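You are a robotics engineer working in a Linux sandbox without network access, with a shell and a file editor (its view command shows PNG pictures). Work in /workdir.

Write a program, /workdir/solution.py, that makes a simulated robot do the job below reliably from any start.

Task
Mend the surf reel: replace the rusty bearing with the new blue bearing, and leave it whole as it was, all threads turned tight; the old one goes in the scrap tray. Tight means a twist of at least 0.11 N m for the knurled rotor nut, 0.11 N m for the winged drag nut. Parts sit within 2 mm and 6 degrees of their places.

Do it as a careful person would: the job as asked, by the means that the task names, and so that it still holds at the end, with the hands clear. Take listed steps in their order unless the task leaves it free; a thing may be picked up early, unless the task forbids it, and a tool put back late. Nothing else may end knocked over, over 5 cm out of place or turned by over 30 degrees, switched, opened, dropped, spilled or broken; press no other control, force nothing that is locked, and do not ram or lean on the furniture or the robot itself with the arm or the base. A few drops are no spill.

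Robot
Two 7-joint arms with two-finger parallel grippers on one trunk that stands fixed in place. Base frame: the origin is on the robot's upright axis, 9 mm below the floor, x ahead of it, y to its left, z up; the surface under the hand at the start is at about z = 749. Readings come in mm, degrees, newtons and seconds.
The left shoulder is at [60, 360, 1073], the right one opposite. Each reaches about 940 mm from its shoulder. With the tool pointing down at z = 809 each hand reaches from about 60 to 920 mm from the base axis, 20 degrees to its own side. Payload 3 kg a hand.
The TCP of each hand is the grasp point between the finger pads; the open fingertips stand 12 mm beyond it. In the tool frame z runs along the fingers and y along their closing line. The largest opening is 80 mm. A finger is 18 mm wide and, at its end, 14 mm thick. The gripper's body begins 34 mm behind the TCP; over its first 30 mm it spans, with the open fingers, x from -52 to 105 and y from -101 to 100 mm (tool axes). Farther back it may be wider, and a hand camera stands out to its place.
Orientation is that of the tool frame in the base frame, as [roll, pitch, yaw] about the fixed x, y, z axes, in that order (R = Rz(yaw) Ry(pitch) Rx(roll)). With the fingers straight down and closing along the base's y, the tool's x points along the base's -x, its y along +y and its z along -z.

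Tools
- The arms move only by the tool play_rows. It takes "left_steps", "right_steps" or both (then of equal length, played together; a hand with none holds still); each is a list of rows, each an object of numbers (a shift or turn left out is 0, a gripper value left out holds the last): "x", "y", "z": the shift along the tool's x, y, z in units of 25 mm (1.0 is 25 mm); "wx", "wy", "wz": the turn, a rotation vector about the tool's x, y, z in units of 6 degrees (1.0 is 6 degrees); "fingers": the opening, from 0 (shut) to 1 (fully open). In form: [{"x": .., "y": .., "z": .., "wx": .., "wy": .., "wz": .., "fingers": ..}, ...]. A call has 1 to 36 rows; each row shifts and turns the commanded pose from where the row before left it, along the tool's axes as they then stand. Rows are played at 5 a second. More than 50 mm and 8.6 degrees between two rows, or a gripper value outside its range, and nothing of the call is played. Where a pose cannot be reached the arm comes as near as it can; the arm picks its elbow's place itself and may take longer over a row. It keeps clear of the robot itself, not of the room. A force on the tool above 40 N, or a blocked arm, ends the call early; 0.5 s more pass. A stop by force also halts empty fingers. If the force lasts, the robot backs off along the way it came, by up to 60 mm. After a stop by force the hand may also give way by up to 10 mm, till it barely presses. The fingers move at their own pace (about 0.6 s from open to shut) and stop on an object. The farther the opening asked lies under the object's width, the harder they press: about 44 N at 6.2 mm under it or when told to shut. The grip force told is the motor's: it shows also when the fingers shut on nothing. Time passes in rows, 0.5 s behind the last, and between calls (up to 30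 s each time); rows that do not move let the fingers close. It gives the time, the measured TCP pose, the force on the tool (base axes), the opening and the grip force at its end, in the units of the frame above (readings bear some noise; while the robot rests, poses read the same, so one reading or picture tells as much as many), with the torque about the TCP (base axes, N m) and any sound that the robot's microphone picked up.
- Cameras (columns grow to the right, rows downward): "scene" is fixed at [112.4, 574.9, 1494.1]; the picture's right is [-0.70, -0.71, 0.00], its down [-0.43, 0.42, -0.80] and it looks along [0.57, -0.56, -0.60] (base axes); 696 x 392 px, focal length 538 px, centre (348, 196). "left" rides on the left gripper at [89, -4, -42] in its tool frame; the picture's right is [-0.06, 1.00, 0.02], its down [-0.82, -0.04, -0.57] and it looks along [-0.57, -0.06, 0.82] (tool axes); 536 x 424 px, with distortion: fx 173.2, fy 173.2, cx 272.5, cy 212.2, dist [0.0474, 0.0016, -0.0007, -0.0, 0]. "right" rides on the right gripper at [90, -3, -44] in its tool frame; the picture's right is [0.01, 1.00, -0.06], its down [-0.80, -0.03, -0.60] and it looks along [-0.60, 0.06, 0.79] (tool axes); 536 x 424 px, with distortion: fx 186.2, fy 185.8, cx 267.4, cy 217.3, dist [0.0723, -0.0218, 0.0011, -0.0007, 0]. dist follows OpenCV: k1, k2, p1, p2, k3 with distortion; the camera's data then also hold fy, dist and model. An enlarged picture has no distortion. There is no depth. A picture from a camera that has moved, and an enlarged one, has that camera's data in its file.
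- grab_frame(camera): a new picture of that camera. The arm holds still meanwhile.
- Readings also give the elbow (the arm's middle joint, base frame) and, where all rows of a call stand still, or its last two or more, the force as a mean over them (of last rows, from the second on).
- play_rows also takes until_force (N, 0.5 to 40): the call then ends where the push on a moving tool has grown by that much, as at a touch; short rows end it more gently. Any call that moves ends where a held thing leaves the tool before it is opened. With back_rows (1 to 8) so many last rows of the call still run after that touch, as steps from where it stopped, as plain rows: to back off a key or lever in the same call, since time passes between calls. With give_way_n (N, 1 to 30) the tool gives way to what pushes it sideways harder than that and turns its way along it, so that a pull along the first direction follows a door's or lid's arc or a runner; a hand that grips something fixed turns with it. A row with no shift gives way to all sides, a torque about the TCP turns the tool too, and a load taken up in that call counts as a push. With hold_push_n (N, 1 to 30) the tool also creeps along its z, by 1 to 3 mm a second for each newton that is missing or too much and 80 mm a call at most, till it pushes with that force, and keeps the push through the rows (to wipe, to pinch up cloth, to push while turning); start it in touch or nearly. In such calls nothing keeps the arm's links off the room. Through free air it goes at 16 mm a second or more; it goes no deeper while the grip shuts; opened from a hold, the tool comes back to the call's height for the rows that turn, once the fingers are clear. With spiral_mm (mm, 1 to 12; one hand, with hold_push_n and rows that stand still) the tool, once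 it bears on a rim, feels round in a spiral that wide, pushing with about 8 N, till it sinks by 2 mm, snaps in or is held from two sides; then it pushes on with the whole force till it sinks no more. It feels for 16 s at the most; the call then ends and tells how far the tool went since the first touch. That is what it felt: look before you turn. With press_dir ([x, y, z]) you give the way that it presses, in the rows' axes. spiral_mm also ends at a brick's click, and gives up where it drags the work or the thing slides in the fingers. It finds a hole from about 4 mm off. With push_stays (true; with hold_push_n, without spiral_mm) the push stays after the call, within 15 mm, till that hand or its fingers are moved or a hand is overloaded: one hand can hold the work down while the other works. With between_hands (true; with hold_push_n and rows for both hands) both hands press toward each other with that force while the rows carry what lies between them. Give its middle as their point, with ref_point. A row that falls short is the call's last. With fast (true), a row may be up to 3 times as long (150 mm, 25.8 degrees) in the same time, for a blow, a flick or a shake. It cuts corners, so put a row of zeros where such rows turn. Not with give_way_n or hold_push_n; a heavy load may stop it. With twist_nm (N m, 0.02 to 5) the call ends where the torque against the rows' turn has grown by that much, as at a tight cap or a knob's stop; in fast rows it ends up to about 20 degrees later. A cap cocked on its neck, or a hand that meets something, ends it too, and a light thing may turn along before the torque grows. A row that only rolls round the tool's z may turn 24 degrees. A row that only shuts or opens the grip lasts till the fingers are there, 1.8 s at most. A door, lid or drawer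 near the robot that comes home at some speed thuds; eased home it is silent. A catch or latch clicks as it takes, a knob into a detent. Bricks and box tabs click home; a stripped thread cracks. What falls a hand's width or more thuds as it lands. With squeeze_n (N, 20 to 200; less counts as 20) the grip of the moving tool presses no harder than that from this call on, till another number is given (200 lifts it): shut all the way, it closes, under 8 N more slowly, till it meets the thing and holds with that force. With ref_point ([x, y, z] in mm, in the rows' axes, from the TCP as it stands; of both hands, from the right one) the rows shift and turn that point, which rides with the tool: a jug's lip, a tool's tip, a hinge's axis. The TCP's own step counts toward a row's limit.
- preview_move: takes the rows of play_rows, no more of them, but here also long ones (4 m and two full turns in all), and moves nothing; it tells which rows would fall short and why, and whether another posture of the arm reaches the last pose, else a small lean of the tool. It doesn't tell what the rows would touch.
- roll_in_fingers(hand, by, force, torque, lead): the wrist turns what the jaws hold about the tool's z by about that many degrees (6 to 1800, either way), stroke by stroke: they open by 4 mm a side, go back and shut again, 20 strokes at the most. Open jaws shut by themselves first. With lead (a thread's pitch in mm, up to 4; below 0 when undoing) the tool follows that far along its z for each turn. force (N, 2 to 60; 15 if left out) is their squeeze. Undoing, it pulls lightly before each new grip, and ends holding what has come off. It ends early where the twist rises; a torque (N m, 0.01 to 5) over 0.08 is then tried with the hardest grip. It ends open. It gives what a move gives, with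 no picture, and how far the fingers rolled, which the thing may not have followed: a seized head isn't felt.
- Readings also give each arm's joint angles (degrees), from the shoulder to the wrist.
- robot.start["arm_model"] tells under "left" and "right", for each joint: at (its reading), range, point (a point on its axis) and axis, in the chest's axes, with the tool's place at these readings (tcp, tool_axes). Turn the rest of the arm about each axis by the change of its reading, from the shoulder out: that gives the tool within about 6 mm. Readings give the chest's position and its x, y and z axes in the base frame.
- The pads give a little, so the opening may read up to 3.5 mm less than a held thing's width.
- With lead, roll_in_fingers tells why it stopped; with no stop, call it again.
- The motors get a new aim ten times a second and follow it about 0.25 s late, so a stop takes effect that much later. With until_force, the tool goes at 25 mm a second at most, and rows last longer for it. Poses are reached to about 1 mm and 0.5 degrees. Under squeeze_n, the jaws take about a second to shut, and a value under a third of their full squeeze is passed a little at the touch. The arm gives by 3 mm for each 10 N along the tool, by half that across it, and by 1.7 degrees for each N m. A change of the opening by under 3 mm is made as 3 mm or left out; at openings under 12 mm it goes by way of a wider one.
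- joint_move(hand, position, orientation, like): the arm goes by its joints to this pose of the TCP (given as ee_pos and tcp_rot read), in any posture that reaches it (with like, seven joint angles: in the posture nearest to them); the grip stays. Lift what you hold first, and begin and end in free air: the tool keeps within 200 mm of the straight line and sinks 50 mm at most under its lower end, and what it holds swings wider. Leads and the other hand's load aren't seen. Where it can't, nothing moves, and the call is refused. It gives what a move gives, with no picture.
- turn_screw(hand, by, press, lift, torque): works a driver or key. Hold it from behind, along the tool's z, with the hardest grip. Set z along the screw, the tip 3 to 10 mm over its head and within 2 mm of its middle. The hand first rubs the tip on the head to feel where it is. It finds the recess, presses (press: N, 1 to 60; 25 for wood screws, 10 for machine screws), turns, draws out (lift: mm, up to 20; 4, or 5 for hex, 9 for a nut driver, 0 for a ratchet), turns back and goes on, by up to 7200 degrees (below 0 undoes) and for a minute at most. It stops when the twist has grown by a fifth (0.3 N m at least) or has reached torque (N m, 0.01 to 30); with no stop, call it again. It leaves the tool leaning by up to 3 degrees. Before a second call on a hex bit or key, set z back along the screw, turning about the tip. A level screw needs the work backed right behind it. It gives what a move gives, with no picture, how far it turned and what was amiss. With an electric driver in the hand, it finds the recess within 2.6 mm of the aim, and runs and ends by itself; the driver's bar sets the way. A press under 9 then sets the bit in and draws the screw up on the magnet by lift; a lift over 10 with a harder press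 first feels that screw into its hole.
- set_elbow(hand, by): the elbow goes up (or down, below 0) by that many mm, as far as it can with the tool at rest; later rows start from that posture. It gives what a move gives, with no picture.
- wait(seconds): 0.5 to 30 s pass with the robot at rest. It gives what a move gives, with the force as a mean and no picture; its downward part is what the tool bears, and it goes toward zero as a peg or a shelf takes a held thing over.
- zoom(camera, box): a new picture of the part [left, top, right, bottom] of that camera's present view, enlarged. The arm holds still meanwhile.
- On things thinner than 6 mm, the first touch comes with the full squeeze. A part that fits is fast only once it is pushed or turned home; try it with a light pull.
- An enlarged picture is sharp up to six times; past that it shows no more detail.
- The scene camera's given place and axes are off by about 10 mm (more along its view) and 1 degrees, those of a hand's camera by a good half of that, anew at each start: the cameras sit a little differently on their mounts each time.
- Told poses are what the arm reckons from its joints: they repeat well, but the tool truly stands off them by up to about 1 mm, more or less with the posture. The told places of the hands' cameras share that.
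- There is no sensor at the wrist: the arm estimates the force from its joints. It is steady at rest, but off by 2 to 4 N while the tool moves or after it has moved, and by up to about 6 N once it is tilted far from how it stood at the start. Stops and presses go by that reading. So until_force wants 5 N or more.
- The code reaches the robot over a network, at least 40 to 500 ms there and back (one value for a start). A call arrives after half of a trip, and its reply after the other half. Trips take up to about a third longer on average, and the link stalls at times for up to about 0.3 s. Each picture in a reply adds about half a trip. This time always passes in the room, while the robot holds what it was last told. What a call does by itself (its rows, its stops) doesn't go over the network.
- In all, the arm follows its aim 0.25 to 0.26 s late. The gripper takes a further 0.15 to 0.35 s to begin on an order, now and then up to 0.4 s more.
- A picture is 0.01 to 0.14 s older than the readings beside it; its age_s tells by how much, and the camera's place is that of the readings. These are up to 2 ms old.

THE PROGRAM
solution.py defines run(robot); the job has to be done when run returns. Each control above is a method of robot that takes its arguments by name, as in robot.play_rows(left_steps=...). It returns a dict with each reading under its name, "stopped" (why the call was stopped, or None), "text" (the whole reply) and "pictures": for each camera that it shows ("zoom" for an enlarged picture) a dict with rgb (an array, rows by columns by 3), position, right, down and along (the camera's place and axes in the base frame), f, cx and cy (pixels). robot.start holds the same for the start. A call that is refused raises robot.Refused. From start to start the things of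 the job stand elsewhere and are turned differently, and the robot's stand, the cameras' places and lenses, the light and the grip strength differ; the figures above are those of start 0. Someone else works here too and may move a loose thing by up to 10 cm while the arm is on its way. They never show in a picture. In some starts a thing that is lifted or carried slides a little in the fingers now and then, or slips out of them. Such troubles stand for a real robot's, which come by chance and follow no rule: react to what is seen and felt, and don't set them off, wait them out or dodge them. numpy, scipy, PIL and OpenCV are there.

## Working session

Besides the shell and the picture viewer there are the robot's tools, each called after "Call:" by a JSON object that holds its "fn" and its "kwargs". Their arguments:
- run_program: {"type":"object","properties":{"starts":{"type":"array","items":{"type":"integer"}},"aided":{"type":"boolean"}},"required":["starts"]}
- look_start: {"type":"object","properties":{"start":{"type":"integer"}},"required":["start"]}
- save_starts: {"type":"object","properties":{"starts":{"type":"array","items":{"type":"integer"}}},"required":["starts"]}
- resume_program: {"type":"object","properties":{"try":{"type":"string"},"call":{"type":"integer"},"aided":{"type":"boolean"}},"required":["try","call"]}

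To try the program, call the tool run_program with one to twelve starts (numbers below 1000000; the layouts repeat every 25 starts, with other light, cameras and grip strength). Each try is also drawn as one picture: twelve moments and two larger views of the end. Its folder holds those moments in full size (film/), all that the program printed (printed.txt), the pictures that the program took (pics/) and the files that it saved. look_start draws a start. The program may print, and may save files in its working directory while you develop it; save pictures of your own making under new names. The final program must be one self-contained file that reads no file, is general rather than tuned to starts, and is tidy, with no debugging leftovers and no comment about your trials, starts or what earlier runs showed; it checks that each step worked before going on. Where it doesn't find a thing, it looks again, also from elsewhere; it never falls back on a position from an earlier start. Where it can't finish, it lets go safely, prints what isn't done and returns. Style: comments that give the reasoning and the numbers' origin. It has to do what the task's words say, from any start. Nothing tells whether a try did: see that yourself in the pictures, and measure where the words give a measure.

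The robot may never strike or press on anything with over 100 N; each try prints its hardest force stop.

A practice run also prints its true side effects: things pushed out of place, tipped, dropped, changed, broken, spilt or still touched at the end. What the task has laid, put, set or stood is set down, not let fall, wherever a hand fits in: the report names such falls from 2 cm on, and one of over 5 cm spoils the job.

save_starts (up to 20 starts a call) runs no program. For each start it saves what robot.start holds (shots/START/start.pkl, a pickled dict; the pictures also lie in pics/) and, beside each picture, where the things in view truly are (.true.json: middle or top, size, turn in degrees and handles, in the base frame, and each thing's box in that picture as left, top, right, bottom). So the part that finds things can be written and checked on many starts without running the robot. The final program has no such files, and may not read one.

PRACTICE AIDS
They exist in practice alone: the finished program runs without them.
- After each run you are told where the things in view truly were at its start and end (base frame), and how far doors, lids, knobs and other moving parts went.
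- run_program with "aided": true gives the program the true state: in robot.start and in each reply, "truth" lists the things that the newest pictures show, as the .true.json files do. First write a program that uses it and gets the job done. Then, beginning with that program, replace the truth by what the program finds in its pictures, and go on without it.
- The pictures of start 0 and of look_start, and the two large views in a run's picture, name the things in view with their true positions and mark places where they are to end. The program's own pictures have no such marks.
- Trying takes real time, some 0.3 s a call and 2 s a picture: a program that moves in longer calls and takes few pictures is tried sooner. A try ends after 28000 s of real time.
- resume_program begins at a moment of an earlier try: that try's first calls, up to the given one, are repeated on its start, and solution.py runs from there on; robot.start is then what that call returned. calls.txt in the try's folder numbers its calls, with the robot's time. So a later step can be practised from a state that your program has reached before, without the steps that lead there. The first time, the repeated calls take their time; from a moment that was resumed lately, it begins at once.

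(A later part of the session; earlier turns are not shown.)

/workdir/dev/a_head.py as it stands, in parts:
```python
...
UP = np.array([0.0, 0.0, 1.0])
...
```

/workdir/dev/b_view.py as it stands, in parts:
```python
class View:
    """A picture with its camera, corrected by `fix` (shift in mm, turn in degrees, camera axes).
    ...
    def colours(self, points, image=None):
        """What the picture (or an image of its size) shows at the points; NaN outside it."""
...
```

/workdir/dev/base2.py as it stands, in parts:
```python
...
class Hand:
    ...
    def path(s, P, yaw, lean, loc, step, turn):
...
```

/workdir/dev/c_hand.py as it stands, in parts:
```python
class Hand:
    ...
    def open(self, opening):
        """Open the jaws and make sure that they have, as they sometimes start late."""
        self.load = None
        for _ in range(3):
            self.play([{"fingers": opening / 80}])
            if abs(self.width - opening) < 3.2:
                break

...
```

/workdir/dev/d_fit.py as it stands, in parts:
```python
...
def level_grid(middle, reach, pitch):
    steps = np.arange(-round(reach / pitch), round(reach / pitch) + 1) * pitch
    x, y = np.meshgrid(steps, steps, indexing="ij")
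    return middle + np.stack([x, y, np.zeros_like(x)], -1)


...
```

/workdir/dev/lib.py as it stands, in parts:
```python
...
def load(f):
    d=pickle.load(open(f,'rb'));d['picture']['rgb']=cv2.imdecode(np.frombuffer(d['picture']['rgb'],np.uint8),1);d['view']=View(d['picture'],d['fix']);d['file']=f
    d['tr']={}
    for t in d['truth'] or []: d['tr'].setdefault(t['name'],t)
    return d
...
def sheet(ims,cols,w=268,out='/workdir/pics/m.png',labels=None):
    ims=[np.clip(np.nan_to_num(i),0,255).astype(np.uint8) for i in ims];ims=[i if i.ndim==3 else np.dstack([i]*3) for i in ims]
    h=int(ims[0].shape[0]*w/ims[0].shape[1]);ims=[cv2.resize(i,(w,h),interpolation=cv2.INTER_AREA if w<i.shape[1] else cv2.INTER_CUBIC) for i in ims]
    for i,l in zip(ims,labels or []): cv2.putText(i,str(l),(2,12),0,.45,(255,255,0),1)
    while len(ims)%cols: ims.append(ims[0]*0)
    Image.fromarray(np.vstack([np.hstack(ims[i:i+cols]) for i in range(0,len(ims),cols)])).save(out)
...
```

```bash
cd /workdir; cat dev/h_job.py dev/y_run.py
```

```text
class Repair:
    """The steps on the reel, as its leaflet shows them."""

    def __init__(self, robot):
        self.robot = robot
        self.hands = [Hand(robot, "left"), Hand(robot, "right")]
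        # From the top of the shaft down. The palm meets the shaft's top when upright fingertips are 120 mm
        # above the table, so the grips are shallow, and the low retainer is taken with the hand leaning.
        self.drag_nut = Part("drag nut", 156.7, Grip((0, 0, 25.5), 6.2, 30), (2.3, 32.3, 0), Shape(
            (black, 4, 16.7, 0, 4.6), (black, 0, 15.5, 4.6, 18.8, -3.5, 3.5),
            lies=((0, 90), (133, 0), (94, 90), UPSIDE_DOWN)))
        self.spool = Part("spool", 107.8, Grip((0, 0, 51), 54, 70), (20, 55.5, 0), Shape(
            (orange, 25.5, 27.5, 0, 27), (orange, 3.5, 25.5, 24, 27), (teal, 3.5, 24, 27, 45.3),
            (pale, 3.5, 27, 45.3, 49), lies=(UPRIGHT, (93, 0), UPSIDE_DOWN)))
        self.shim = Part("shim", 127, Grip((0, 0, 12.7), 20.5, 30), (2.5, 20.5, 0), Shape((red, 3.5, 10.5, 0, 5)))
        self.gear = Part("clicker gear", 121, Grip((0, 0, 12.8), 14.2, 24), (3, 14.5, 0), Shape(
            (pale, 3.4, 7.4, 0, 6), ribs=18))
        self.rotor_nut = Part("rotor nut", 106, Grip((0, 0, 21), 19.1, 27), (8, 19.8, 0), Shape(
            (brass, 5.5, 7.5, 0, 4), (brass, 5.5, 10.2, 4, 13), ribs=20, lies=(UPRIGHT, ON_EDGE, UPSIDE_DOWN)))
        self.rotor = Part("rotor", 84, Grip((0, ROTOR_ARM, 59), 7, 16), (45, 9, ROTOR_ARM), Shape(
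            (black, 17, 23, 0, 17), (black, 5.5, 23, 17, 22), (black, 23, 33.5, 4, 10, -5, 5),
            (black, 33, 37, 10, 56, -5, 5), (pale, 37.7, 38.7, 53, 56, 0, 40),
            lies=(UPRIGHT, (73, 0), (73, 35), (73, -35), (90, 152), (90, -152), (117, 180))))
        self.retainer = Part("retainer", 91, Grip((-7.7, 0, 14.5), 32.3, 43, -35), (5, 32, 0), Shape(
            (pale, 11.5, 15.9, 0, 10), (pale, 6, 11.5, 8, 10), lies=(UPRIGHT, ON_EDGE, UPSIDE_DOWN)))
        self.old = Part("rusty bearing", 88, Grip((0, 0, 15), 20.7, 32), (5.5, 21, 0), Shape(
            (rusty, 5.3, 10.5, 0, 11)))
        self.new = replace(self.old, name="blue bearing", shape=Shape(
            (pale, 5.5, 6.6, 0, 11), (blue, 6.6, 9.1, 0, 11), (pale, 9.1, 10.6, 0, 11)))
        self.hand = self.bench = None
        self.axis = None  # where the shaft's line meets the table
        self.first_seen = None  # the same by the camera alone, for the last check
        self.slack = None  # how many turns the drag nut is from tight

    def on_axis(self, height):
        return self.axis + height * UP

    @property
    def level(self):
        """Height of the hand's point above the table."""
        return self.hand.place[2] - self.axis[2]

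    @property
    def between_arms(self):
        """The yaw at which the fingers pass between the rotor's arms."""
        return self.bench.facing - 90 * self.hand.sign

    def by_arm(self, side):
        """The grip on the rotor's arm to the hand's left (+1) or right (-1)."""
        return replace(self.rotor.grip, foot=(0, -side * ROTOR_ARM, self.rotor.grip.foot[2]))

    def approach(self, height, yaw, lean, point, opening):
        """Bring that point of the hand onto the reel's axis."""
        if not self.bench.travel(self.on_axis(height), yaw, lean, point, opening):
            raise Stuck("the fingers don't get to the reel")
        self.hand.settle(self.on_axis(height))

    # ----- Finding things -----

    def reel_guesses(self):
        """Likely places by the first pictures; after those, by each hand's camera from over its side of the table."""
        pictures = self.robot.start["pictures"]
        yield from reel_candidates([View(picture) for picture in pictures.values()])
        for hand, aside in product(tuple(self.hands), (0, 250)):
            self.lead_with(hand)
            hand.move(np.array([480.0, hand.sign * aside, 1150.0]), 0.0, 0.0)
            yield from reel_candidates([hand.picture(), View(pictures["scene"])])

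    def lead_with(self, hand):
        self.hand, hand.point = hand, TCP
        self.hands.sort(key=lambda each: each is not hand)
        self.hands[1].stand_aside()

    def find_reel(self):
        for foot in self.reel_guesses():
            self.lead_with(min(self.hands, key=lambda hand: np.linalg.norm(foot - hand.shoulder)))
            seen = self.measure_reel(foot + FLANGE_RIM * UP)
            if seen:
                self.first_seen, self.slack, facing = seen
                self.axis = self.first_seen.copy()
                self.rotor.grip = self.by_arm(self.hand.sign)
                self.bench = Bench(self.hands, self.axis, facing, [
                    self.drag_nut, self.spool, self.shim, self.gear, self.rotor_nut, self.rotor, self.retainer,
                    self.old, self.new])
                return self.bench.use(self.hand)
        raise Stuck("the reel wasn't found")

    def measure_reel(self, guess):
        """The reel's foot, the turns that its drag nut is short of tight, and the rotor's direction;
        None if it isn't at the guess."""
        hand = self.hand
        views = []
        # From all round, aslant, near and far: only then do the camera's errors show apart from the reel's place.
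        for point, height, yaw, lean in (
                (TCP, 135, 0, 0), (TCP, 135, -90 * hand.sign, 0), (CAMERA, 160, hand.side_yaw(guess), -35),
                (TCP, 135, -180 * hand.sign, 0), (CAMERA, 150, -180 * hand.sign, 0),
                (CAMERA, 260, -180 * hand.sign, 0)):
            hand.point = point
            hand.move(guess + height * UP, yaw, lean)
            views.append(hand.close_up(guess, 50 if views else 70))
            seen, match = spot_flange(views[-1], guess, 35)
            if match < 0.45:  # even against the pale table the flange gives 0.6
                return None
            if len(views) == 1:
                guess = seen
        fix, flange, nut, misfit = calibrate(views, guess)
        if misfit > 0.3:  # mm; true rims fit to a fraction of that
            return None
        hand.fix = fix
        foot = at_height(nut, flange[2] - FLANGE_RIM)
        slack = float(np.clip(nut[2] - flange[2] - 4.9, 0, THREAD))  # the rims are 4.9 mm apart when tight
        return foot, slack, wrapped(rotor_angle(views, foot + self.rotor.seat * UP))

    def feel_shaft(self):
        """The camera places the reel to a millimetre or so, touch does better: the shut fingers
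        rest on the bared shaft, then they pinch it from two sides, which draws the hand onto it."""
        hand, top = self.hand, self.on_axis(SHAFT_TOP)
        self.approach(SHAFT_TOP + 4, self.bench.facing, 0, TIPS, 0)
        if not hand.press(9, top[2] - 4):
            raise Stuck("the shaft isn't where the reel was seen")
        self.axis[2] = hand.place[2] - SHAFT_TOP
        hand.move(top + 3 * UP)
        hand.open(16)
        for yaw in (self.bench.facing, self.between_arms):
            hand.move(self.on_axis(SHAFT_TOP - 12), yaw)
            if hand.grip(6):
                closing = heading(yaw + 90)
                self.axis += closing * (closing @ (hand.place - self.axis))
            hand.open(16)

    def find_things(self):
        self.bench.locate_tray()
        self.bench.locate(self.new)

    def yaw_on_reel(self, part):
        """The hand's yaw for this part: clear of the rotor's arms, and for a nut with room to turn it on."""
        if part.grip.lean:
            return self.hand.side_yaw(self.axis)
        if part is self.drag_nut:
            return self.hand.yaws(-180, 0)[1]
        if part is self.rotor_nut:
            return self.between_arms + 45
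        if part in (self.shim, self.gear):
            return self.between_arms
        if part is self.spool:
            return self.bench.facing + self.hand.yaw  # it is set down at yaw 0, so this turns it back as it was
        if part is self.rotor and abs(wrapped(self.hand.yaw - part.angle)) > 90:
            return self.bench.facing - 180 * self.hand.sign  # it has been picked up by its other arm
        return self.bench.facing

    # ----- The rotor and its nut -----

    def turn_rotor(self, direction, within):
        """Take the rotor by an arm and turn its bail that way; gives where it then points.
        It may bind on its seat, so it is lifted a little meanwhile, in a grip that slides rather than forces it."""
        hand, foot = self.hand, self.on_axis(self.rotor.seat)
        for _ in range(3 * TRIES):
            error = wrapped(rotor_angle(self.bench.look_round(self.on_axis(140), 48), foot) - direction)
            if abs(error) < within:
                return direction + error
            turn = float(np.clip(-error, -60, 60))  # with the next line, this keeps the wrist within its range
            halfway = wrapped(direction + error + turn / 2 + 30 * hand.sign, 180) - 30 * hand.sign
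            nearer = np.sign(heading(halfway + 90) @ (hand.shoulder - foot))
            if self.bench.pick(self.rotor, foot, halfway - turn / 2, self.by_arm(nearer), 20):
                lifted = hand.aim + 2 * UP
                with suppress(Slipped):
                    hand.follow([(lifted, yaw, 0) for yaw in (hand.yaw, hand.yaw, halfway + turn / 2)], turn=4)
                hand.open(self.rotor.grip.opening)
        raise Stuck("the rotor can't be turned")

    def reach_nut(self, yaw, lean, height):
        """Straddle the rotor nut. The point 5 mm off the fingertips' middle puts their lower corner beside it."""
        self.approach(145, yaw, lean, (math.copysign(5, lean), 0, 12), 25)  # from 5 mm over the rotor's arms
        if not self.hand.feel(self.on_axis(height + 2.5)):
            raise Stuck("the fingers don't get down to the rotor nut")

    def nut_stroke(self, start, end, lean, height, **options):
        """Swing back 2.5 mm higher, grip the rotor nut, turn it and let go.
        Gives whether the fingers stayed on it, and whether the twist met its limit."""
        hand, width = self.hand, self.rotor_nut.grip.width
        grip, clear = self.on_axis(height), self.on_axis(height + 2.5)
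        for yaw in np.linspace(start, (start + end) / 2, TRIES):  # less far back, should the rotor be in the way
            hand.follow([(clear, hand.yaw, lean)] + [(place, yaw, lean) for place in np.linspace(clear, grip, 4)],
                        until_force=20)
            if hand.grip(width):
                hand.move(grip, end, lean, **options)
                outcome = hand.holds(width), "torque grew" in hand.reply["text"]
                hand.open(25)
                return outcome
            hand.open(25)
        raise Stuck("the rotor nut can't be gripped")

    def spin_nut(self, turns):
        """Run the loose rotor nut along its thread, up for positive turns. Upright fingers end 46 mm under
        the shaft's top, where the palm meets it, which is just short of the seated nut. Leaning by 25 degrees
        they get 3 mm down its side, and the rotor's arms leave them a quarter turn."""
        hand, lean, height = self.hand, 25, ROTOR_NUT_TOP - 3
        yaws = [yaw for yaw in self.between_arms + np.sign(turns) * np.arange(-44, 45, 2)
                if hand.reaches(self.on_axis(height + 14), attitude(yaw, lean))]
        if len(yaws) < 2:
            raise Stuck("the rotor nut is out of reach")
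        self.turn_rotor(self.bench.facing, within=10)
        self.reach_nut(self.between_arms, lean, height)
        for _ in range(math.ceil(360 * turns / (yaws[-1] - yaws[0]))):
            stayed_on, _ = self.nut_stroke(yaws[0], yaws[-1], lean, height)
            if not stayed_on:  # they ride up off a nut that no longer turns
                break
        hand.follow([(self.on_axis(height + 2.5), yaw, lean) for yaw in (hand.yaw, self.between_arms)])

    def wrench_nut(self, way, limits):
        """Loosen (+1) or tighten (-1) the rotor nut, a stroke for each limit on the twist; gives how many met it.
        On 3 mm of knurl a weak grip slips before the nut is tight. Leaning by 55 degrees the pads bear on all
        of it, and they bite once in every 30 degrees. So leaning, they fit in only opposite the bail, which is first
        turned 60 degrees across the forearm: nearer to its line the wrist locks, and farther is out of reach."""
        hand, lean, height = self.hand, -55, ROTOR_NUT_TOP - 7
        middle = self.turn_rotor(hand.outward(self.axis) + 60 * hand.sign, within=8) - 180 * hand.sign
        self.reach_nut(middle, lean, height)
        met = sum(self.nut_stroke(middle - 15 * way, middle + 15 * way, lean, height,
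                                  turn=7.5 if limit == NO_LIMIT else 4, twist_nm=limit)[1] for limit in limits)
        hand.move(self.on_axis(height + 2.5), middle + 8 * way, lean)  # off the rotor's arm before the hand rises
        return met

    # ----- Taking apart -----

    def take_off(self, part, loosen=None):
        """Take the part off the reel and stand it on the table. `loosen` frees and grips one that can't just be
        picked up. If it slips near the shaft it may have slid back down, so the fingers try there again."""
        hand, slipped = self.hand, False
        self.bench.survey()
        for _ in range(TRIES):
            try:
                if loosen() if loosen else self.bench.pick(part, self.on_axis(part.seat), self.yaw_on_reel(part)):
                    if self.lift_off(part):
                        return self.bench.set_down(part, hand)
                fallen = slipped and not hand.load
            except Slipped:  # the hand takes up to 100 mm to stop
                slipped, fallen = True, math.dist(hand.place[:2], self.axis[:2]) > 100
            except Stuck:
                if hand.load or not slipped:
                    raise
                fallen = True
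            hand.open(part.grip.opening)
            if fallen:
                return self.bench.locate(part)
        raise Stuck(f"the {part.name} won't come off")

    def lift_off(self, part):
        """Draw the gripped part up off the shaft. Where it binds, a twist frees it; pushing it back would wedge it."""
        hand = self.hand
        self.bench.held, hand.load = part, part.grip
        above, yaw, lean = at_height(hand.place, self.axis[2] + SHAFT_TOP + 6), hand.yaw, hand.lean
        for twist in (10, -10) * 3:
            if hand.move(above, yaw, lean, step=5, until_force=12):
                return True
            hand.move(at_height(above, hand.place[2] + 2), yaw + twist, lean, turn=4)
        hand.move(hand.place)  # stop pulling
        return False

    def regrip_wing(self, yaw, turns, squeeze):
        """Let go of the drag nut, which is so many turns from tight, swing back to the yaw and grip it anew."""
        hand, nut = self.hand, self.drag_nut
        hand.open(42)  # the wing is 31 mm long
        hand.roll(yaw - hand.yaw)
        hand.point = np.array(nut.grip.foot)
        for higher in (0, 1, 2):  # should the fingertips catch the round hub, which ends just under them
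            foot = self.on_axis(nut.seat + np.clip(turns, 0, THREAD) + higher)
            hand.move(foot)
            hand.settle(foot, 0.7)
            if hand.grip(nut.grip.width, squeeze):
                return True
            hand.open(nut.grip.opening)
        return False

    def undo_drag_nut(self):
        """Half a turn at a time, rising with the thread, and 0.4 turn past its end for the error in `slack`."""
        hand, nut = self.hand, self.drag_nut
        low, high = hand.yaws(-180, 0)
        foot, free = self.on_axis(nut.seat + min(self.slack, THREAD)), THREAD + 0.4
        _, wing, _, _ = nut.shape.spot(self.bench.look_round(foot, 50), foot, 3, nut.shape.lies[:1])
        gripped = self.bench.pick(nut, foot, low + wing % 180, squeeze=25)
        while gripped and self.slack < free:
            stroke = high - hand.yaw
            hand.roll(stroke, np.clip(THREAD - self.slack, 0, stroke / 360))
            self.slack += stroke / 360
            gripped = self.slack >= free or self.regrip_wing(low, self.slack, squeeze=25)
        return gripped and hand.grip(nut.grip.width)

    def undo_rotor_nut(self):
        """Once it has run to its thread's end, upright fingers reach it."""
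        nut = self.rotor_nut
        self.wrench_nut(+1, 3 * [NO_LIMIT])
        self.spin_nut(THREAD + 0.3)
        return self.bench.pick(nut, self.on_axis(nut.seat + THREAD - 0.6), self.between_arms)

    def ease_rotor(self):
        """Lifted by one arm, the rotor binds on the retainer and takes it along, unless it is twisted meanwhile."""
        yaw, seat = self.turn_rotor(self.bench.facing, within=15), self.rotor.seat
        if not self.bench.pick(self.rotor, self.on_axis(seat), yaw):
            return False
        self.hand.follow([(self.on_axis(seat + rise), yaw + twist, 0)
                          for rise, twist in ((3, 12), (7, -12), (11, 12), (14, 0))], turn=4)
        return True

    def pull_old_bearing(self):
        """It sits tight and is smooth, so it is twisted to and fro as it is pulled. The leaning fingers stand
        on the neck, which holds its lowest 3 mm; when it is out of that they take it anew, farther down."""
        hand, old = self.hand, self.old
        yaw = hand.side_yaw(self.axis)
        self.approach(PINION_TOP + 15, yaw, -40, CORNER, 28)
        hand.feel(self.on_axis(NECK_TOP + 3))
        if hand.feel(self.on_axis(NECK_TOP - 5), force=6, step=1) or abs(self.level - NECK_TOP) > 2.5:
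            raise Stuck("the fingers don't get down to the rusty bearing")
        bottom = self.level + 0.3
        way = 1
        for rise, pull in ((5, 4.0), (34, 8.0)):  # out of the neck, then off the pinion; a mm pulls about 3 N
            hand.open(28)
            hand.move(self.on_axis(bottom), yaw - 20 * way, -40)
            hand.settle(self.on_axis(bottom), 0.5)
            if not hand.grip(old.grip.width):  # after a slip it lies on the pinion's top
                hand.open(28)
                return self.bench.pick(old, self.on_axis(PINION_TOP), self.bench.facing)
            for _ in range(14):
                hand.move(self.on_axis(self.level + pull), yaw + 20 * way, turn=4)
                way = -way
                if self.level > bottom + rise or not hand.holds(old.grip.width):
                    break
        return hand.holds(old.grip.width)

    # ----- Putting together -----

    def put_on(self, part, rests_at, *or_lower):
        """Fetch the part and lower it down the shaft till it rests; the hand still holds it. One that stops
        early has shifted in the fingers, so it is set down and taken anew. If it slips, the fingers try at
        each height where it may have come to rest before the table is searched."""
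        hand = self.hand
        above = self.on_axis(SHAFT_TOP + 3)
        for _ in range(TRIES + 1):
            self.bench.fetch(part, hand)
            yaw = self.yaw_on_reel(part)
            try:
                if self.bench.travel(above, yaw, part.grip.lean):
                    hand.settle(above)
                    if hand.feel(self.on_axis(max(SHAFT_TOP - 6, rests_at - 1.2)), force=6, step=1.5):
                        hand.feel(self.on_axis(rests_at - 1.2))
                if self.level > rests_at + 3:
                    if not self.lift_off(part):
                        raise Stuck(f"the {part.name} is jammed on the shaft")
                    self.bench.set_down(part, hand)
            except Slipped:
                hand.open(part.grip.opening)
                for height in (rests_at, *or_lower):
                    if self.bench.pick(part, self.on_axis(height), yaw):
                        break
            if hand.load:
                part.place = hand.load = None
                return
        raise Stuck(f"the {part.name} won't go on")

    def refit(self, part):
        self.put_on(part, part.seat)
        self.hand.open(part.grip.opening)

    def fit_new_bearing(self):
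        """Twist it onto the pinion as far as the upright hand goes, then push it home with the leaning fingertips,
        one on each side of the shaft. A push fit takes up to 25 N, and the force reading may be 6 N off."""
        hand, new = self.hand, self.new
        self.put_on(new, PINION_TOP, PINION_TOP - 3.5)
        yaw = hand.yaw
        for twist, depth in ((-30, 4.5), (0, 5), (-30, 5.5), (0, 5.5)):
            hand.move(self.on_axis(PINION_TOP - depth), yaw + twist * hand.sign, 0)
        hand.move(self.on_axis(self.level))
        hand.open(new.grip.opening)
        top = new.seat + new.shape.height
        self.approach(PINION_TOP + 15, hand.side_yaw(self.axis), -40, CORNER, 15.5)  # on mid ring
        if not hand.press(32, self.axis[2] + top - 3) or self.level > top + 1.2:
            raise Stuck("the blue bearing won't go home")
        hand.move((hand.aim + hand.place) / 2)  # ease off by halves: the whole change of force would trip a stop
        hand.move(self.on_axis(top + 0.5), step=3)
        hand.open(28)

    def fit_rotor_nut(self):
        hand, nut = self.hand, self.rotor_nut
        self.put_on(nut, nut.seat + THREAD + 0.5)
        hand.roll(-90, -0.6)  # a quarter turn, pressing lightly, catches the thread
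        hand.open(nut.grip.opening)
        for turns in (THREAD + 0.2, 1, 2, 3):  # each stroke loses a degree or two
            self.spin_nut(-turns)
            # The torque reading is noisy, so three strokes must show the twist asked, and a tenth more. The arm
            # recoils by a degree at each such stop; the last strokes therefore go on till the pads slip.
            if self.wrench_nut(-1, 6 * [1.1 * TIGHT] + 2 * [NO_LIMIT]) >= 3:
                return
        raise Stuck("the rotor nut doesn't get tight")

    def fit_drag_nut(self):
        """Half a turn at a time, and by 15 degrees toward the thread's end. When it is tight its wing prises the
        jaws apart; against 20 N on fingers 18 mm wide that takes about 0.3 N m, well over what is asked."""
        hand, nut = self.hand, self.drag_nut
        self.put_on(nut, nut.seat + THREAD)
        low, high = hand.yaws(-180, 0)
        hand.grip(nut.grip.width, squeeze=20)
        done = 0.0
        while hand.width < nut.grip.width + 1.8:
            if done > (THREAD + 2) * 360:
                raise Stuck("the drag nut doesn't get tight")
            if hand.yaw < low + 1 and not self.regrip_wing(high, THREAD - done / 360, squeeze=20):
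                raise Stuck("the drag nut can't be gripped")
            stroke = min(hand.yaw - low, max(15, THREAD * 360 - 15 - done))
            hand.roll(-stroke, -stroke / 360)
            done += stroke
        hand.open(44)

    def check_reel(self):
        """A part that stood proud would raise the spool and the drag nut, so these are measured as at first."""
        self.bench.rise()
        seen = self.measure_reel(self.on_axis(FLANGE_RIM))
        if not seen:
            raise Stuck("the reel doesn't look as it did")
        foot, slack, facing = seen
        if math.dist(foot, self.first_seen) > 1.5 or slack > 0.6 or abs(wrapped(facing - self.bench.facing)) > 6:
            raise Stuck("a part doesn't sit as it did")

    def steps(self):
        return [
            ("find the reel", self.find_reel),
            ("find the blue bearing and the scrap tray", self.find_things),
            ("take off the drag nut", lambda: self.take_off(self.drag_nut, self.undo_drag_nut)),
            ("take off the spool", lambda: self.take_off(self.spool)),
            ("feel the shaft", self.feel_shaft),
            ("take off the shim", lambda: self.take_off(self.shim)),
            ("take off the clicker gear", lambda: self.take_off(self.gear)),
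            ("take off the rotor nut", lambda: self.take_off(self.rotor_nut, self.undo_rotor_nut)),
            ("take off the rotor", lambda: self.take_off(self.rotor, self.ease_rotor)),
            ("take off the retainer", lambda: self.take_off(self.retainer)),
            ("take off the rusty bearing", lambda: self.take_off(self.old, self.pull_old_bearing)),
            ("put the rusty bearing in the scrap tray", lambda: self.bench.scrap(self.old)),
            ("fit the blue bearing", self.fit_new_bearing),
            ("refit the retainer", lambda: self.refit(self.retainer)),
            ("refit the rotor", lambda: self.refit(self.rotor)),
            ("refit and tighten the rotor nut", self.fit_rotor_nut),
            ("turn the rotor back", lambda: self.turn_rotor(self.bench.facing, within=2)),
            ("refit the clicker gear", lambda: self.refit(self.gear)),
            ("refit the shim", lambda: self.refit(self.shim)),
            ("refit the spool", lambda: self.refit(self.spool)),
            ("refit and tighten the drag nut", self.fit_drag_nut),
            ("check the reel", self.check_reel),
            ("check the scrap tray", lambda: self.bench.scrap(self.old)),
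        ]

    def work(self):
        """Do the steps in their order; gives the names of those that aren't done."""
        steps = self.steps()
        for n, (name, step) in enumerate(steps):
            try:
                step()
                self.bench.use(self.hand)
            except Exception as trouble:  # whatever it is, the hands must still let go safely
                print(f"Couldn't {name}: {trouble}.")
                return [name for name, _ in steps[n:]]
        return []

    def leave(self):
        """Set down what a hand still carries, and take the hands clear."""
        hand = self.bench.hand if self.bench else self.hands[0]
        with suppress(Stuck, Slipped):
            if hand.load and hand.place[2] > self.axis[2] + SHAFT_TOP:
                self.bench.set_down(self.bench.held, hand)
        with suppress(Slipped):
            if hand.load:
                hand.feel(at_height(hand.aim, self.axis[2]))
        hand.open(min(hand.width + 8, 80))
        if self.bench:
            hand.feel(at_height(hand.aim, max(hand.aim[2], self.axis[2] + CRUISE + 40)), force=15, step=5)
        hand.stand_aside()


def run(robot):
    repair = Repair(robot)
    undone = repair.work()
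    repair.leave()
    print("Not done: " + "; ".join(undone) + "." if undone else "The reel is mended.")
```

```bash
cd /workdir; ls runs | tail -30; ls runs/111_start414 runs/111_start414/film; cat runs/111_start414/printed.txt; sed -n 440,500p runs/111_start414/calls.txt | cut -c1-170; cat dev/res.py dev/z_log.py; cat dev/v.py
```

```text
105_start14
105_start15
105_start16
105_start17
105_start18
105_start19
105_start20
105_start21
106_start12
106_start13
106_start20
106_start37
106_start38
106_start63
107_start12
108_start12
109_start12
110_start12
111_start22
111_start23
111_start24
111_start413
111_start414
111_start415
111_start416
111_start417
111_start418
111_start419
111_start420
111_start421
runs/111_start414:
calls.txt
film
film.png
pics
printed.txt
solution.py

runs/111_start414/film:
00_0s.png
01_41s.png
02_93s.png
03_134s.png
04_194s.png
05_274s.png
06_423s.png
07_584s.png
08_723s.png
09_852s.png
10_1050s.png
11_1188s.png
Couldn't put the rusty bearing in the scrap tray: the scrap tray wasn't found.
Not done: put the rusty bearing in the scrap tray; fit the blue bearing; refit the retainer; refit the rotor; refit and tighten the rotor nut; turn the rotor back; refit the clicker gear; refit the shim; refit the spool; refit and tighten the drag nut; check the reel; check the scrap tray.
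440 955.2 s play_rows
441 959.4 s play_rows
442 963.2 s play_rows
443 971.2 s play_rows
444 973.3 s play_rows
445 974.5 s play_rows
446 981.6 s play_rows
447 982.8 s play_rows
448 983.0 s grab_frame
449 989.0 s play_rows
450 990.4 s play_rows
451 993.4 s play_rows
452 996.4 s play_rows
453 999.0 s play_rows
454 1000.0 s play_rows
455 1002.3 s play_rows
456 1003.3 s play_rows
457 1004.7 s play_rows
458 1005.7 s play_rows
459 1007.1 s play_rows
460 1009.8 s play_rows
461 1012.6 s play_rows
462 1015.5 s play_rows
463 1018.4 s play_rows
464 1019.5 s play_rows
465 1020.9 s play_rows
466 1023.6 s play_rows
467 1026.5 s play_rows
468 1029.2 s play_rows
469 1032.0 s play_rows
470 1034.8 s play_rows
471 1037.6 s play_rows
472 1040.4 s play_rows
473 1043.3 s play_rows
474 1045.9 s play_rows
475 1050.1 s play_rows
476 1058.1 s play_rows
477 1060.3 s play_rows
478 1061.7 s play_rows
479 1066.3 s play_rows
480 1067.5 s play_rows
481 1067.8 s zoom
482 1070.5 s play_rows
483 1071.7 s play_rows
484 1072.0 s zoom
485 1074.9 s play_rows
486 1076.1 s play_rows
487 1076.4 s grab_frame
488 1078.3 s play_rows
489 1079.6 s play_rows
490 1079.9 s grab_frame
491 1081.4 s play_rows
492 1082.6 s play_rows
493 1082.9 s grab_frame
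494 1084.4 s play_rows
495 1085.6 s play_rows
496 1086.8 s play_rows
497 1087.1 s grab_frame
498 1089.4 s play_rows
499 1090.6 s play_rows
500 1090.9 s grab_frame
def resume(robot,f,look=True):
    S=_pk.load(open(f,'rb'));robot.start['pictures']={}
    now=dict(robot.start)
    for side,fix,yaw,lean,point,pose,pic in S['hands']:
        robot.start['pictures'][side]={**pic,'rgb':np.zeros((424,536,3))}
    job=_S['job']=Repair(_Robot(robot));H={h.side:h for h in job.hands};job.hands=[]
    for side,fix,yaw,lean,point,pose,pic in S['hands']:
        h=H[side];h.reply=now;h.fix,h.first_pose=fix,pose;job.hands.append(h)
        robot.start.update({side+'_ee_pos':list(pose[0]),side+'_tcp_rot':[180,0,180],side+'_joint angles':[10,-3,5,104,0,79,15]})
    vars(job).update(S['job']);job.hand=job.hands[0]
    for a,v in S['parts'].items(): vars(getattr(job,a)).update(v)
    job.rotor.grip=job.by_arm(job.hand.sign)
    job.bench=b=Bench(job.hands,job.axis,S['facing'],[getattr(job,a) for a in S['parts']]);b.tray=S['tray']
    if look: b.use(job.hand);b.survey()
    return job
def auto(robot,pat,look=True):
    import glob
    for f in glob.glob('/workdir/runs/'+pat+'.pk'):
        S=_pk.load(open(f,'rb'))
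        l=open(f.rsplit('/',1)[0]+'/calls.txt').read().split('\n')[S['calls']-1].split()
        if abs(float(l[1])-robot.start['clock'])<.11: print(f);return resume(robot,f,look)
# ---------------- development logging ----------------
import pickle as _pk
_LOG = {"n": 0, "tag": ""}
def _save(hand, view, kind, target=None):
    p = dict(view.picture); p["rgb"] = cv2.imencode(".png", np.asarray(p["rgb"], np.uint8))[1].tobytes()
    d = dict(picture=p, kind=kind, target=target, tag=_LOG["tag"], tcp=hand.tcp, axes=hand.axes, yaw=hand.yaw, lean=hand.lean,
             width=hand.width, side=hand.side, fix=hand.fix, truth=hand.reply.get("truth"), clock=hand.reply.get("clock"))
    _pk.dump(d, open("v%03d_%s.pkl" % (_LOG["n"], _LOG["tag"].replace(" ", "-")), "wb")); _LOG["n"] += 1
_cu, _pi = Hand.close_up, Hand.picture
def _close_up(self, target, radius):
    v = _cu(self, target, radius); _save(self, v, "zoom", np.array(target)); return v
def _picture(self):
    v = _pi(self); _save(self, v, "plain"); return v
Hand.close_up, Hand.picture = _close_up, _picture
import sys;sys.path.insert(0,'/workdir/dev')
from lib import *
F=sorted(glob.glob('/workdir/runs/'+sys.argv[3]+'/pics/*.png'),key=lambda f:int(os.path.basename(f).split('_')[0]))[3:]
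L=[l.split() for l in open('/workdir/runs/'+sys.argv[3]+'/calls.txt')];L=[l for l in L if l[3] in('zoom','grab_frame')]
print(len(F),len(L))
a,b=map(int,sys.argv[1:3])
S=[(l,f) for l,f in zip(L,F) if a<=int(l[0])<=b]
sheet([np.array(Image.open(f).convert('RGB')) for l,f in S],8,200,labels=[l[0]+' '+l[1] for l,f in S])
```

```bash
cd /workdir; cat dev/z_trace.py dev/e1.py; cat dev/e12.py dev/e13.py; df -h . | tail -1; nproc
```

```text
# ---------------- development trace ----------------
np.set_printoptions(precision=1, suppress=True, linewidth=200)
_TR = open("trace.txt", "w"); _S = {"job": None, "calls": 0}
def _t(*a): print(*a, file=_TR, flush=True)
def _state(h):
    j = _S["job"]; ax = j.axis if j is not None and j.axis is not None else np.zeros(3)
    return f"#{_S['calls']} t={h.reply['clock']} {h.side[0]} at={h.place-ax} y={h.yaw:.0f} l={h.lean:.0f} w={h.width} g={h.read('grasp_force'):.0f} F={h.read('contact_force')} Tz={h.read('torque')[2]} j={h.read('joint angles')[[2,0,1,6]].round()} err={h.place-h.aim} nud={h.nudge}"
def _wrap(cls, name, depth):
    f = getattr(cls, name)
    def g(self, *a, **k):
        r = f(self, *a, **k)
        h = self if isinstance(self, Hand) else self.hand
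        args = [x.name if isinstance(x, Part) else round(x, 1) for x in a if isinstance(x, (Part, int, float))]
        if h is not None: _t(" " * depth + name, *args, "->", r if not isinstance(r, (list, View, tuple)) else round(r[0], 2) if name == "sight" else "..", _state(h))
        return r
    setattr(cls, name, g)
for _n in ("move", "roll", "feel", "grip", "settle", "press", "unwind"): _wrap(Hand, _n, 4)
for _n in ("travel", "pick", "set_down", "fetch", "lower", "sight", "sight_tray", "stand_up"): _wrap(Bench, _n, 2)
class _Robot:
    def __init__(s, r): s.r = r; s.start = r.start; s.Refused = r.Refused
    def __getattr__(s, n):
        f = getattr(s.r, n)
        def g(**k):
            _S["calls"] += 1; r = f(**k)
            known = ('clock', 'left_', 'right_', 'chest ', 'left joints', 'right joints', 'stops so far')
            if n in ("play_rows", "joint_move"):
                for l in r["text"].split("\n"):
                    if not l.startswith(known): _t("      |", l[:200])
                    if "left the tool" in l or "passed its limit" in l or "out of reach" in l and _S.get("oor") != _LOG["tag"]:
                        print("!!", r["clock"], _LOG["tag"], l[:50])
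                        if "out of reach" in l: _S["oor"] = _LOG["tag"]
            if n in ("zoom", "grab_frame"): _note(r)
            return r
        return g
_SEEN = {}
def _note(r):
    names = [t["name"] for t in r.get("truth") or []]
    for t in r.get("truth") or []:
        if names.count(t["name"]) > 1 or "pawl" in t["name"]: continue
        c = np.array(t.get("centre") or t.get("top")); old = _SEEN.get(t["name"]); _SEEN[t["name"]] = c
        j = _S["job"]; ax = j.axis if j.axis is not None else np.zeros(3)
        if old is None or np.linalg.norm(c - old) > 1.9: _t("   TRUTH", r.get("clock"), t["name"], None if old is None else old - ax, "->", c - ax, t.get("yaw"), t.get("tilt"))
_sr = Shape.spot
def _spot(self, views, *a):
    r = _sr(self, views, *a); ax = _S["job"].axis; _t("   spot", r[0], r[1], *r[2].round(2), *(r[3] - (0 if ax is None else ax))[:2, :2]); return r
Shape.spot = _spot
def _truth(job, hand=None):
    h = hand or job.hand; out = {}
    for cam in (h.side, "scene"):
        for t in job.robot.grab_frame(camera=cam).get("truth") or []: out.setdefault(t["name"], t)
    return out
def _dump(job,k):
    b=job.bench
    _pk.dump(dict(k=k,calls=_S['calls'],job={a:v for a,v in vars(job).items() if isinstance(v,(float,int,np.ndarray))},
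      parts={a:dict(place=v.place,angle=v.angle,lie=v.lie) for a,v in vars(job).items() if isinstance(v,Part)},
      hands=[(h.side,h.fix,h.yaw,h.lean,h.point,h.first_pose,{**h.first_picture,'rgb':None}) for h in job.hands],facing=b.facing,tray=b.tray),open('state%02d.pk'%k,'wb'))
_steps=Repair.steps;_OUT=[];_FROM=[0,99]
def steps(job):
    _S['job']=job
    def wrap(k,name,step):
        def g():
            _LOG['tag']='%02d '%k+name.split()[-1];_t('=====',k,name);t=job.hands[0].reply['clock'];step();_dump(job,k+1)
            _OUT.append('%d:%.0f'%(k,job.bench.hand.reply['clock']-t))
            if k==1: print('axis',job.axis,'slack %.2f'%job.slack,job.bench.facing,job.hand.side)
        return name,g
    return [wrap(k,*s) for k,s in enumerate(_steps(job))][_FROM[0]:_FROM[1]]
Repair.steps=steps
_run=run
def run(robot):
    _run(_Robot(robot));print(*_OUT)
_ns=Repair.nut_stroke
def nut_stroke(job,a,b,lean,z,**o):
    r=_ns(job,a,b,lean,z,**o)
    if abs(lean)>=50:
        t=_truth(job) if job.robot.start.get('truth') else {}
        _S.setdefault('wr',[]).append('%s%s'%('.' if not r[1] else '*%.0f'%abs(job.hand.yaw-a),''.join('[%.0f]'%v['yaw'] for k,v in t.items() if 'rotor nut' in k)))
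    return r
Repair.nut_stroke=nut_stroke
_wn=Repair.wrench_nut
def wrench_nut(job,*tw):
    r=_wn(job,*tw);print('wrench',*_S.pop('wr'),'yaw %.0f'%job.hand.yaw,job.hand.read('joint angles').round());return r
Repair.wrench_nut=wrench_nut
import os
NAMES={'drag nut':'winged drag nut','spool':'surf reel spool','shim':'red spool shim','clicker gear':'clicker gear','rotor nut':'knurled rotor nut','rotor':'surf reel rotor','retainer':'bearing retainer','rusty bearing':'rusty bearing','blue bearing':'blue bearing'}
def drop(job,part,a,b,d,step=16):
    h=job.hand;B=job.bench;yaw=job.yaw_on_reel(part)
    B.travel(a,yaw,part.grip.lean);op=h.load.opening;h.load=None
    n=math.ceil(np.linalg.norm(b-a)/step);rows=[]
    P=np.linspace(a,b,n+1)
    for p in P[1:]: rows+=h.rows_to(p,attitude(yaw,part.grip.lean))
    k=min(int(d*n),n-1);rows[k]['fingers']=op/80
    h.play(rows[:k+4]+[{}]*10);h.resync();return P[k+1]
def where(job,part):
    h=job.hand;B=job.bench
    B.look_down(B.near_reel(-140,0),350)
    for cam in (h.side,'scene'):
        for t in job.robot.grab_frame(camera=cam).get('truth') or []:
            if t['name']==NAMES[part.name]: return np.array(t['centre']),t.get('tilt')
    return None,None
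def run(robot):
    job=auto(robot,'100_start*/state15') or auto(robot,'100_start*/state1[23]');h=job.hand;B=job.bench
    rng=np.random.default_rng(int.from_bytes(os.urandom(4),'little'))
    alive=[p for p in B.parts if p.place is not None and p not in (job.drag_nut,job.rotor,job.shim,job.gear)];rng.shuffle(alive)
    home=job.rotor_nut.place.copy()
    for n in range(40):
        if not alive: break
        part=alive[0]
        try: B.fetch(part,h)
        except Stuck as e: print('UNRECOVERED',part.name,e);alive.remove(part);continue
        kind='VFFRRL'[rng.integers(6)];d=rng.uniform()
        try:
            if kind=='V':
                a=home;at=drop(job,part,a+50*UP,a+190*UP,d)
            else:
                a=B.near_reel(*{'F':(-120,0),'R':(0,-120),'L':(0,120)}[kind]);at=drop(job,part,a+190*UP,job.on_axis(190),d)
        except Slipped: print('slip');continue
        c,tilt=where(job,part)
        if c is None or c[2]<job.axis[2]-40: print(kind,part.name,(at-job.axis).round(),'LOST',c);alive.remove(part);part.place=job.axis+(-2000,0,0);continue
        print(kind,part.name,(at-job.axis).round(),(c-job.axis).round(),tilt,'d=%.0f'%math.dist(c[:2],at[:2]),flush=True)
        part.place=at_height(c,job.axis[2])
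def run(robot):
    if robot.start['clock']<1000:
        job=resume(robot,'/workdir/runs/106_start12/state08.pk')
        global TRIES;TRIES=1
        try: job.ease_rotor()
        except Stuck as e: print(e)
    else:
        job=resume(robot,'/workdir/runs/106_start12/state14.pk')
        job.rotor.place=np.array([543.,-269,job.axis[2]])
        job.refit(job.rotor)
/dev/vda        252G   13G   70G  15% /
2
```

```bash
cd /workdir; cat dev/lib.py; python3 dev/v.py 380 520 111_start414; ls runs/111_start414/pics | tail -70 | grep png
```

```text
import glob,pickle,os,sys,json
import numpy as np,cv2
from PIL import Image
np.set_printoptions(precision=2,suppress=True,linewidth=170)
for _f in sorted(glob.glob('/workdir/dev/[a-h]_*.py')): exec(compile(open(_f).read(),_f,'exec'))
def load(f):
    d=pickle.load(open(f,'rb'));d['picture']['rgb']=cv2.imdecode(np.frombuffer(d['picture']['rgb'],np.uint8),1);d['view']=View(d['picture'],d['fix']);d['file']=f
    d['tr']={}
    for t in d['truth'] or []: d['tr'].setdefault(t['name'],t)
    return d
def loads(pat): return [load(f) for f in sorted(glob.glob('/workdir/runs/'+pat+'.pkl'))]
def sheet(ims,cols,w=268,out='/workdir/pics/m.png',labels=None):
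    ims=[np.clip(np.nan_to_num(i),0,255).astype(np.uint8) for i in ims];ims=[i if i.ndim==3 else np.dstack([i]*3) for i in ims]
    h=int(ims[0].shape[0]*w/ims[0].shape[1]);ims=[cv2.resize(i,(w,h),interpolation=cv2.INTER_AREA if w<i.shape[1] else cv2.INTER_CUBIC) for i in ims]
    for i,l in zip(ims,labels or []): cv2.putText(i,str(l),(2,12),0,.45,(255,255,0),1)
    while len(ims)%cols: ims.append(ims[0]*0)
    Image.fromarray(np.vstack([np.hstack(ims[i:i+cols]) for i in range(0,len(ims),cols)])).save(out)
def truth(n):
    o={}
    for f in glob.glob(f'/workdir/shots/{n}/**/*.true.json',recursive=True):
        d=json.load(open(f)); d=d if isinstance(d,list) else d.get('things',d)
        for t in d: o.setdefault(t['name'],t)
    return o
def start(n): return pickle.load(open(f'/workdir/shots/{n}/start.pkl','rb'))
def dots(im,view,P,col=(255,0,255)):
    for u,v in view.project(np.asarray(P).reshape(-1,3)):
        if 0<=u<im.shape[1]-1 and 0<=v<im.shape[0]-1: im[int(round(v)),int(round(u))]=col
    return im
class _R: start=start(1)
JOB=Repair(_R);PARTS={p.name:p for p in vars(JOB).values() if isinstance(p,Part)}
63 63
290_zoom.png
293_zoom.png
445_left.png
448_zoom.png
451_zoom.png
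465_left.png
470_zoom.png
473_zoom.png
477_zoom.png
482_left.png
503_left.png
538_zoom.png
541_zoom.png
544_left.png
547_left.png
550_left.png
554_left.png
557_left.png
560_left.png
563_left.png
566_left.png
570_left.png
573_left.png
576_left.png
579_left.png
582_left.png
586_left.png
589_left.png
592_left.png
595_left.png
598_left.png
601_left.png
605_left.png
608_left.png
611_left.png
```

View /workdir/pics/m.png

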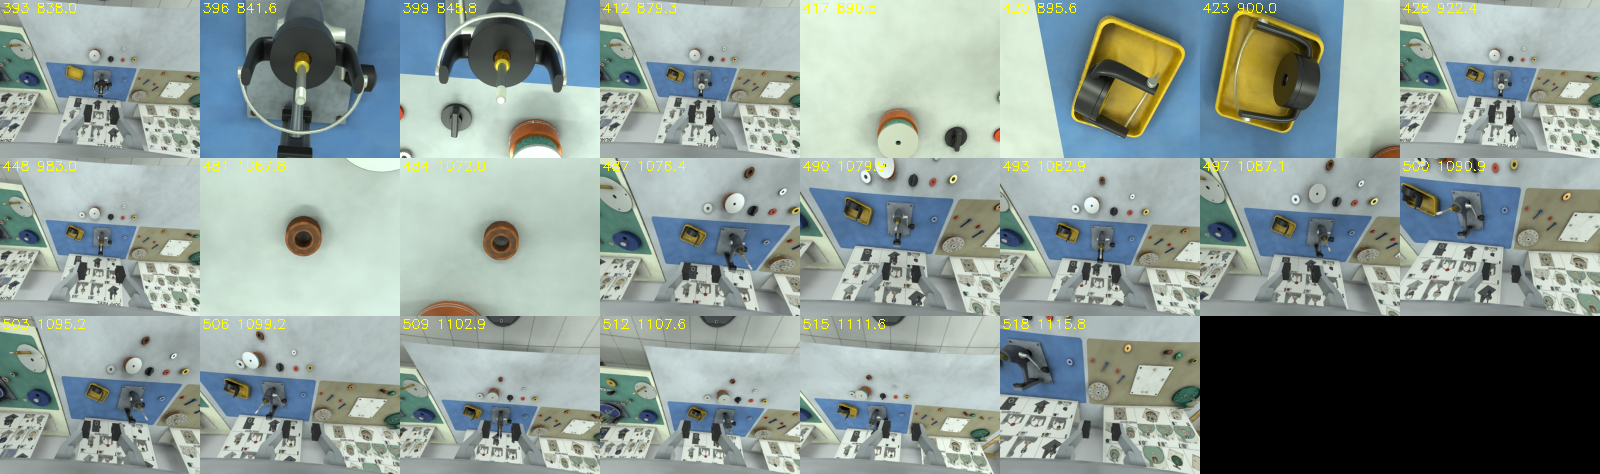

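```bash
cd /workdir; cat runs/111_start414/pics/544_left.json; ls runs/111_start414/pics | head -8; cat > dev/t_tray.py <<'E'
import sys;sys.path.insert(0,'/workdir/dev')
from lib import *
def jview(f):
    d=json.load(open(f[:-4]+'.json'));d['rgb']=np.array(Image.open(f).convert('RGB'));return View(d)
ims=[]
for f in sorted(glob.glob('/workdir/runs/111_start414/pics/5[4-6]*_left.png'))[:8]:
    v=jview(f);grid=level_grid(np.array([600,50,745.]),400,2)
    r,g,b=np.moveaxis(v.colours(grid+20*UP)+4,-1,0)
    mask=cv2.morphologyEx(np.uint8((r>1.8*b)&(g>0.61*r)),cv2.MORPH_CLOSE,np.ones((3,3)))
    O=sorted(cv2.findContours(mask,cv2.RETR_EXTERNAL,cv2.CHAIN_APPROX_SIMPLE)[0],key=cv2.contourArea)[::-1]
    for o in O[:2]:
        box=cv2.minAreaRect(o);print(os.path.basename(f),2*np.sort(box[1]),cv2.contourArea(o)/max(1,np.prod(box[1])),cv2.contourArea(cv2.convexHull(o))/max(1,np.prod(box[1])))
    j,i=map(int,cv2.minAreaRect(O[0])[0]);s=np.s_[i-45:i+45,j-45:j+45]
    ims+=[np.dstack([r,g,b])[s],mask[s]*255]
sheet(ims,8,180)
E
python3 dev/t_tray.py
```

```text
{"position": [628.4, -63.8, 1008.4], "right": [-0.0741, 0.9962, -0.0469], "down": [0.845, 0.0877, 0.5276], "along": [0.5296, -0.0005, -0.8482], "f": 191.8, "cx": 269.6, "cy": 210.8, "fy": 191.3, "dist": [0.0288, 0.0043, 0.0006, -0.0015, 0], "model": "radial", "age_s": 0.017}000_left.json
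000_left.png
000_right.json
000_right.png
000_scene.json
000_scene.png
005_zoom.json
005_zoom.png
544_left.png [76.15 87.69] 0.5953782367864731 0.9661419476223149
544_left.png [32.99 64.39] 0.5309398087448568 0.7709923818475846
547_left.png [75.69 92.46] 0.4189391466342142 0.7647211162299845
547_left.png [40.25 43.83] 0.6530613925774126 0.8163267407217658
550_left.png [78.76 89.95] 0.4062802105116043 0.7272952204849844
550_left.png [36.92 48.77] 0.6475221266396614 0.7952415826312137
554_left.png [75.73 88.85] 0.3228061197062978 0.6958463409138519
554_left.png [44.31 56.15] 0.7274779318967861 0.8528774428093814
557_left.png [76.88 98.42] 0.5109561845020603 0.7686811094319665
557_left.png [22.74 39.38] 0.5984197502706148 0.7614221449338793
560_left.png [76.4  87.76] 0.606735071487169 0.9712533887719874
560_left.png [29.81 64.39] 0.5147270820417296 0.7595871311911354
563_left.png [81.91 95.76] 0.5170912942179159 0.7776767491936112
563_left.png [18.59 33.85] 0.7593608212668466 0.8292601437265563
566_left.png [84.31 87.34] 0.43920100745720214 0.7192357871036928
566_left.png [27.18 62.03] 0.5645362800057296 0.7993643964787012
```

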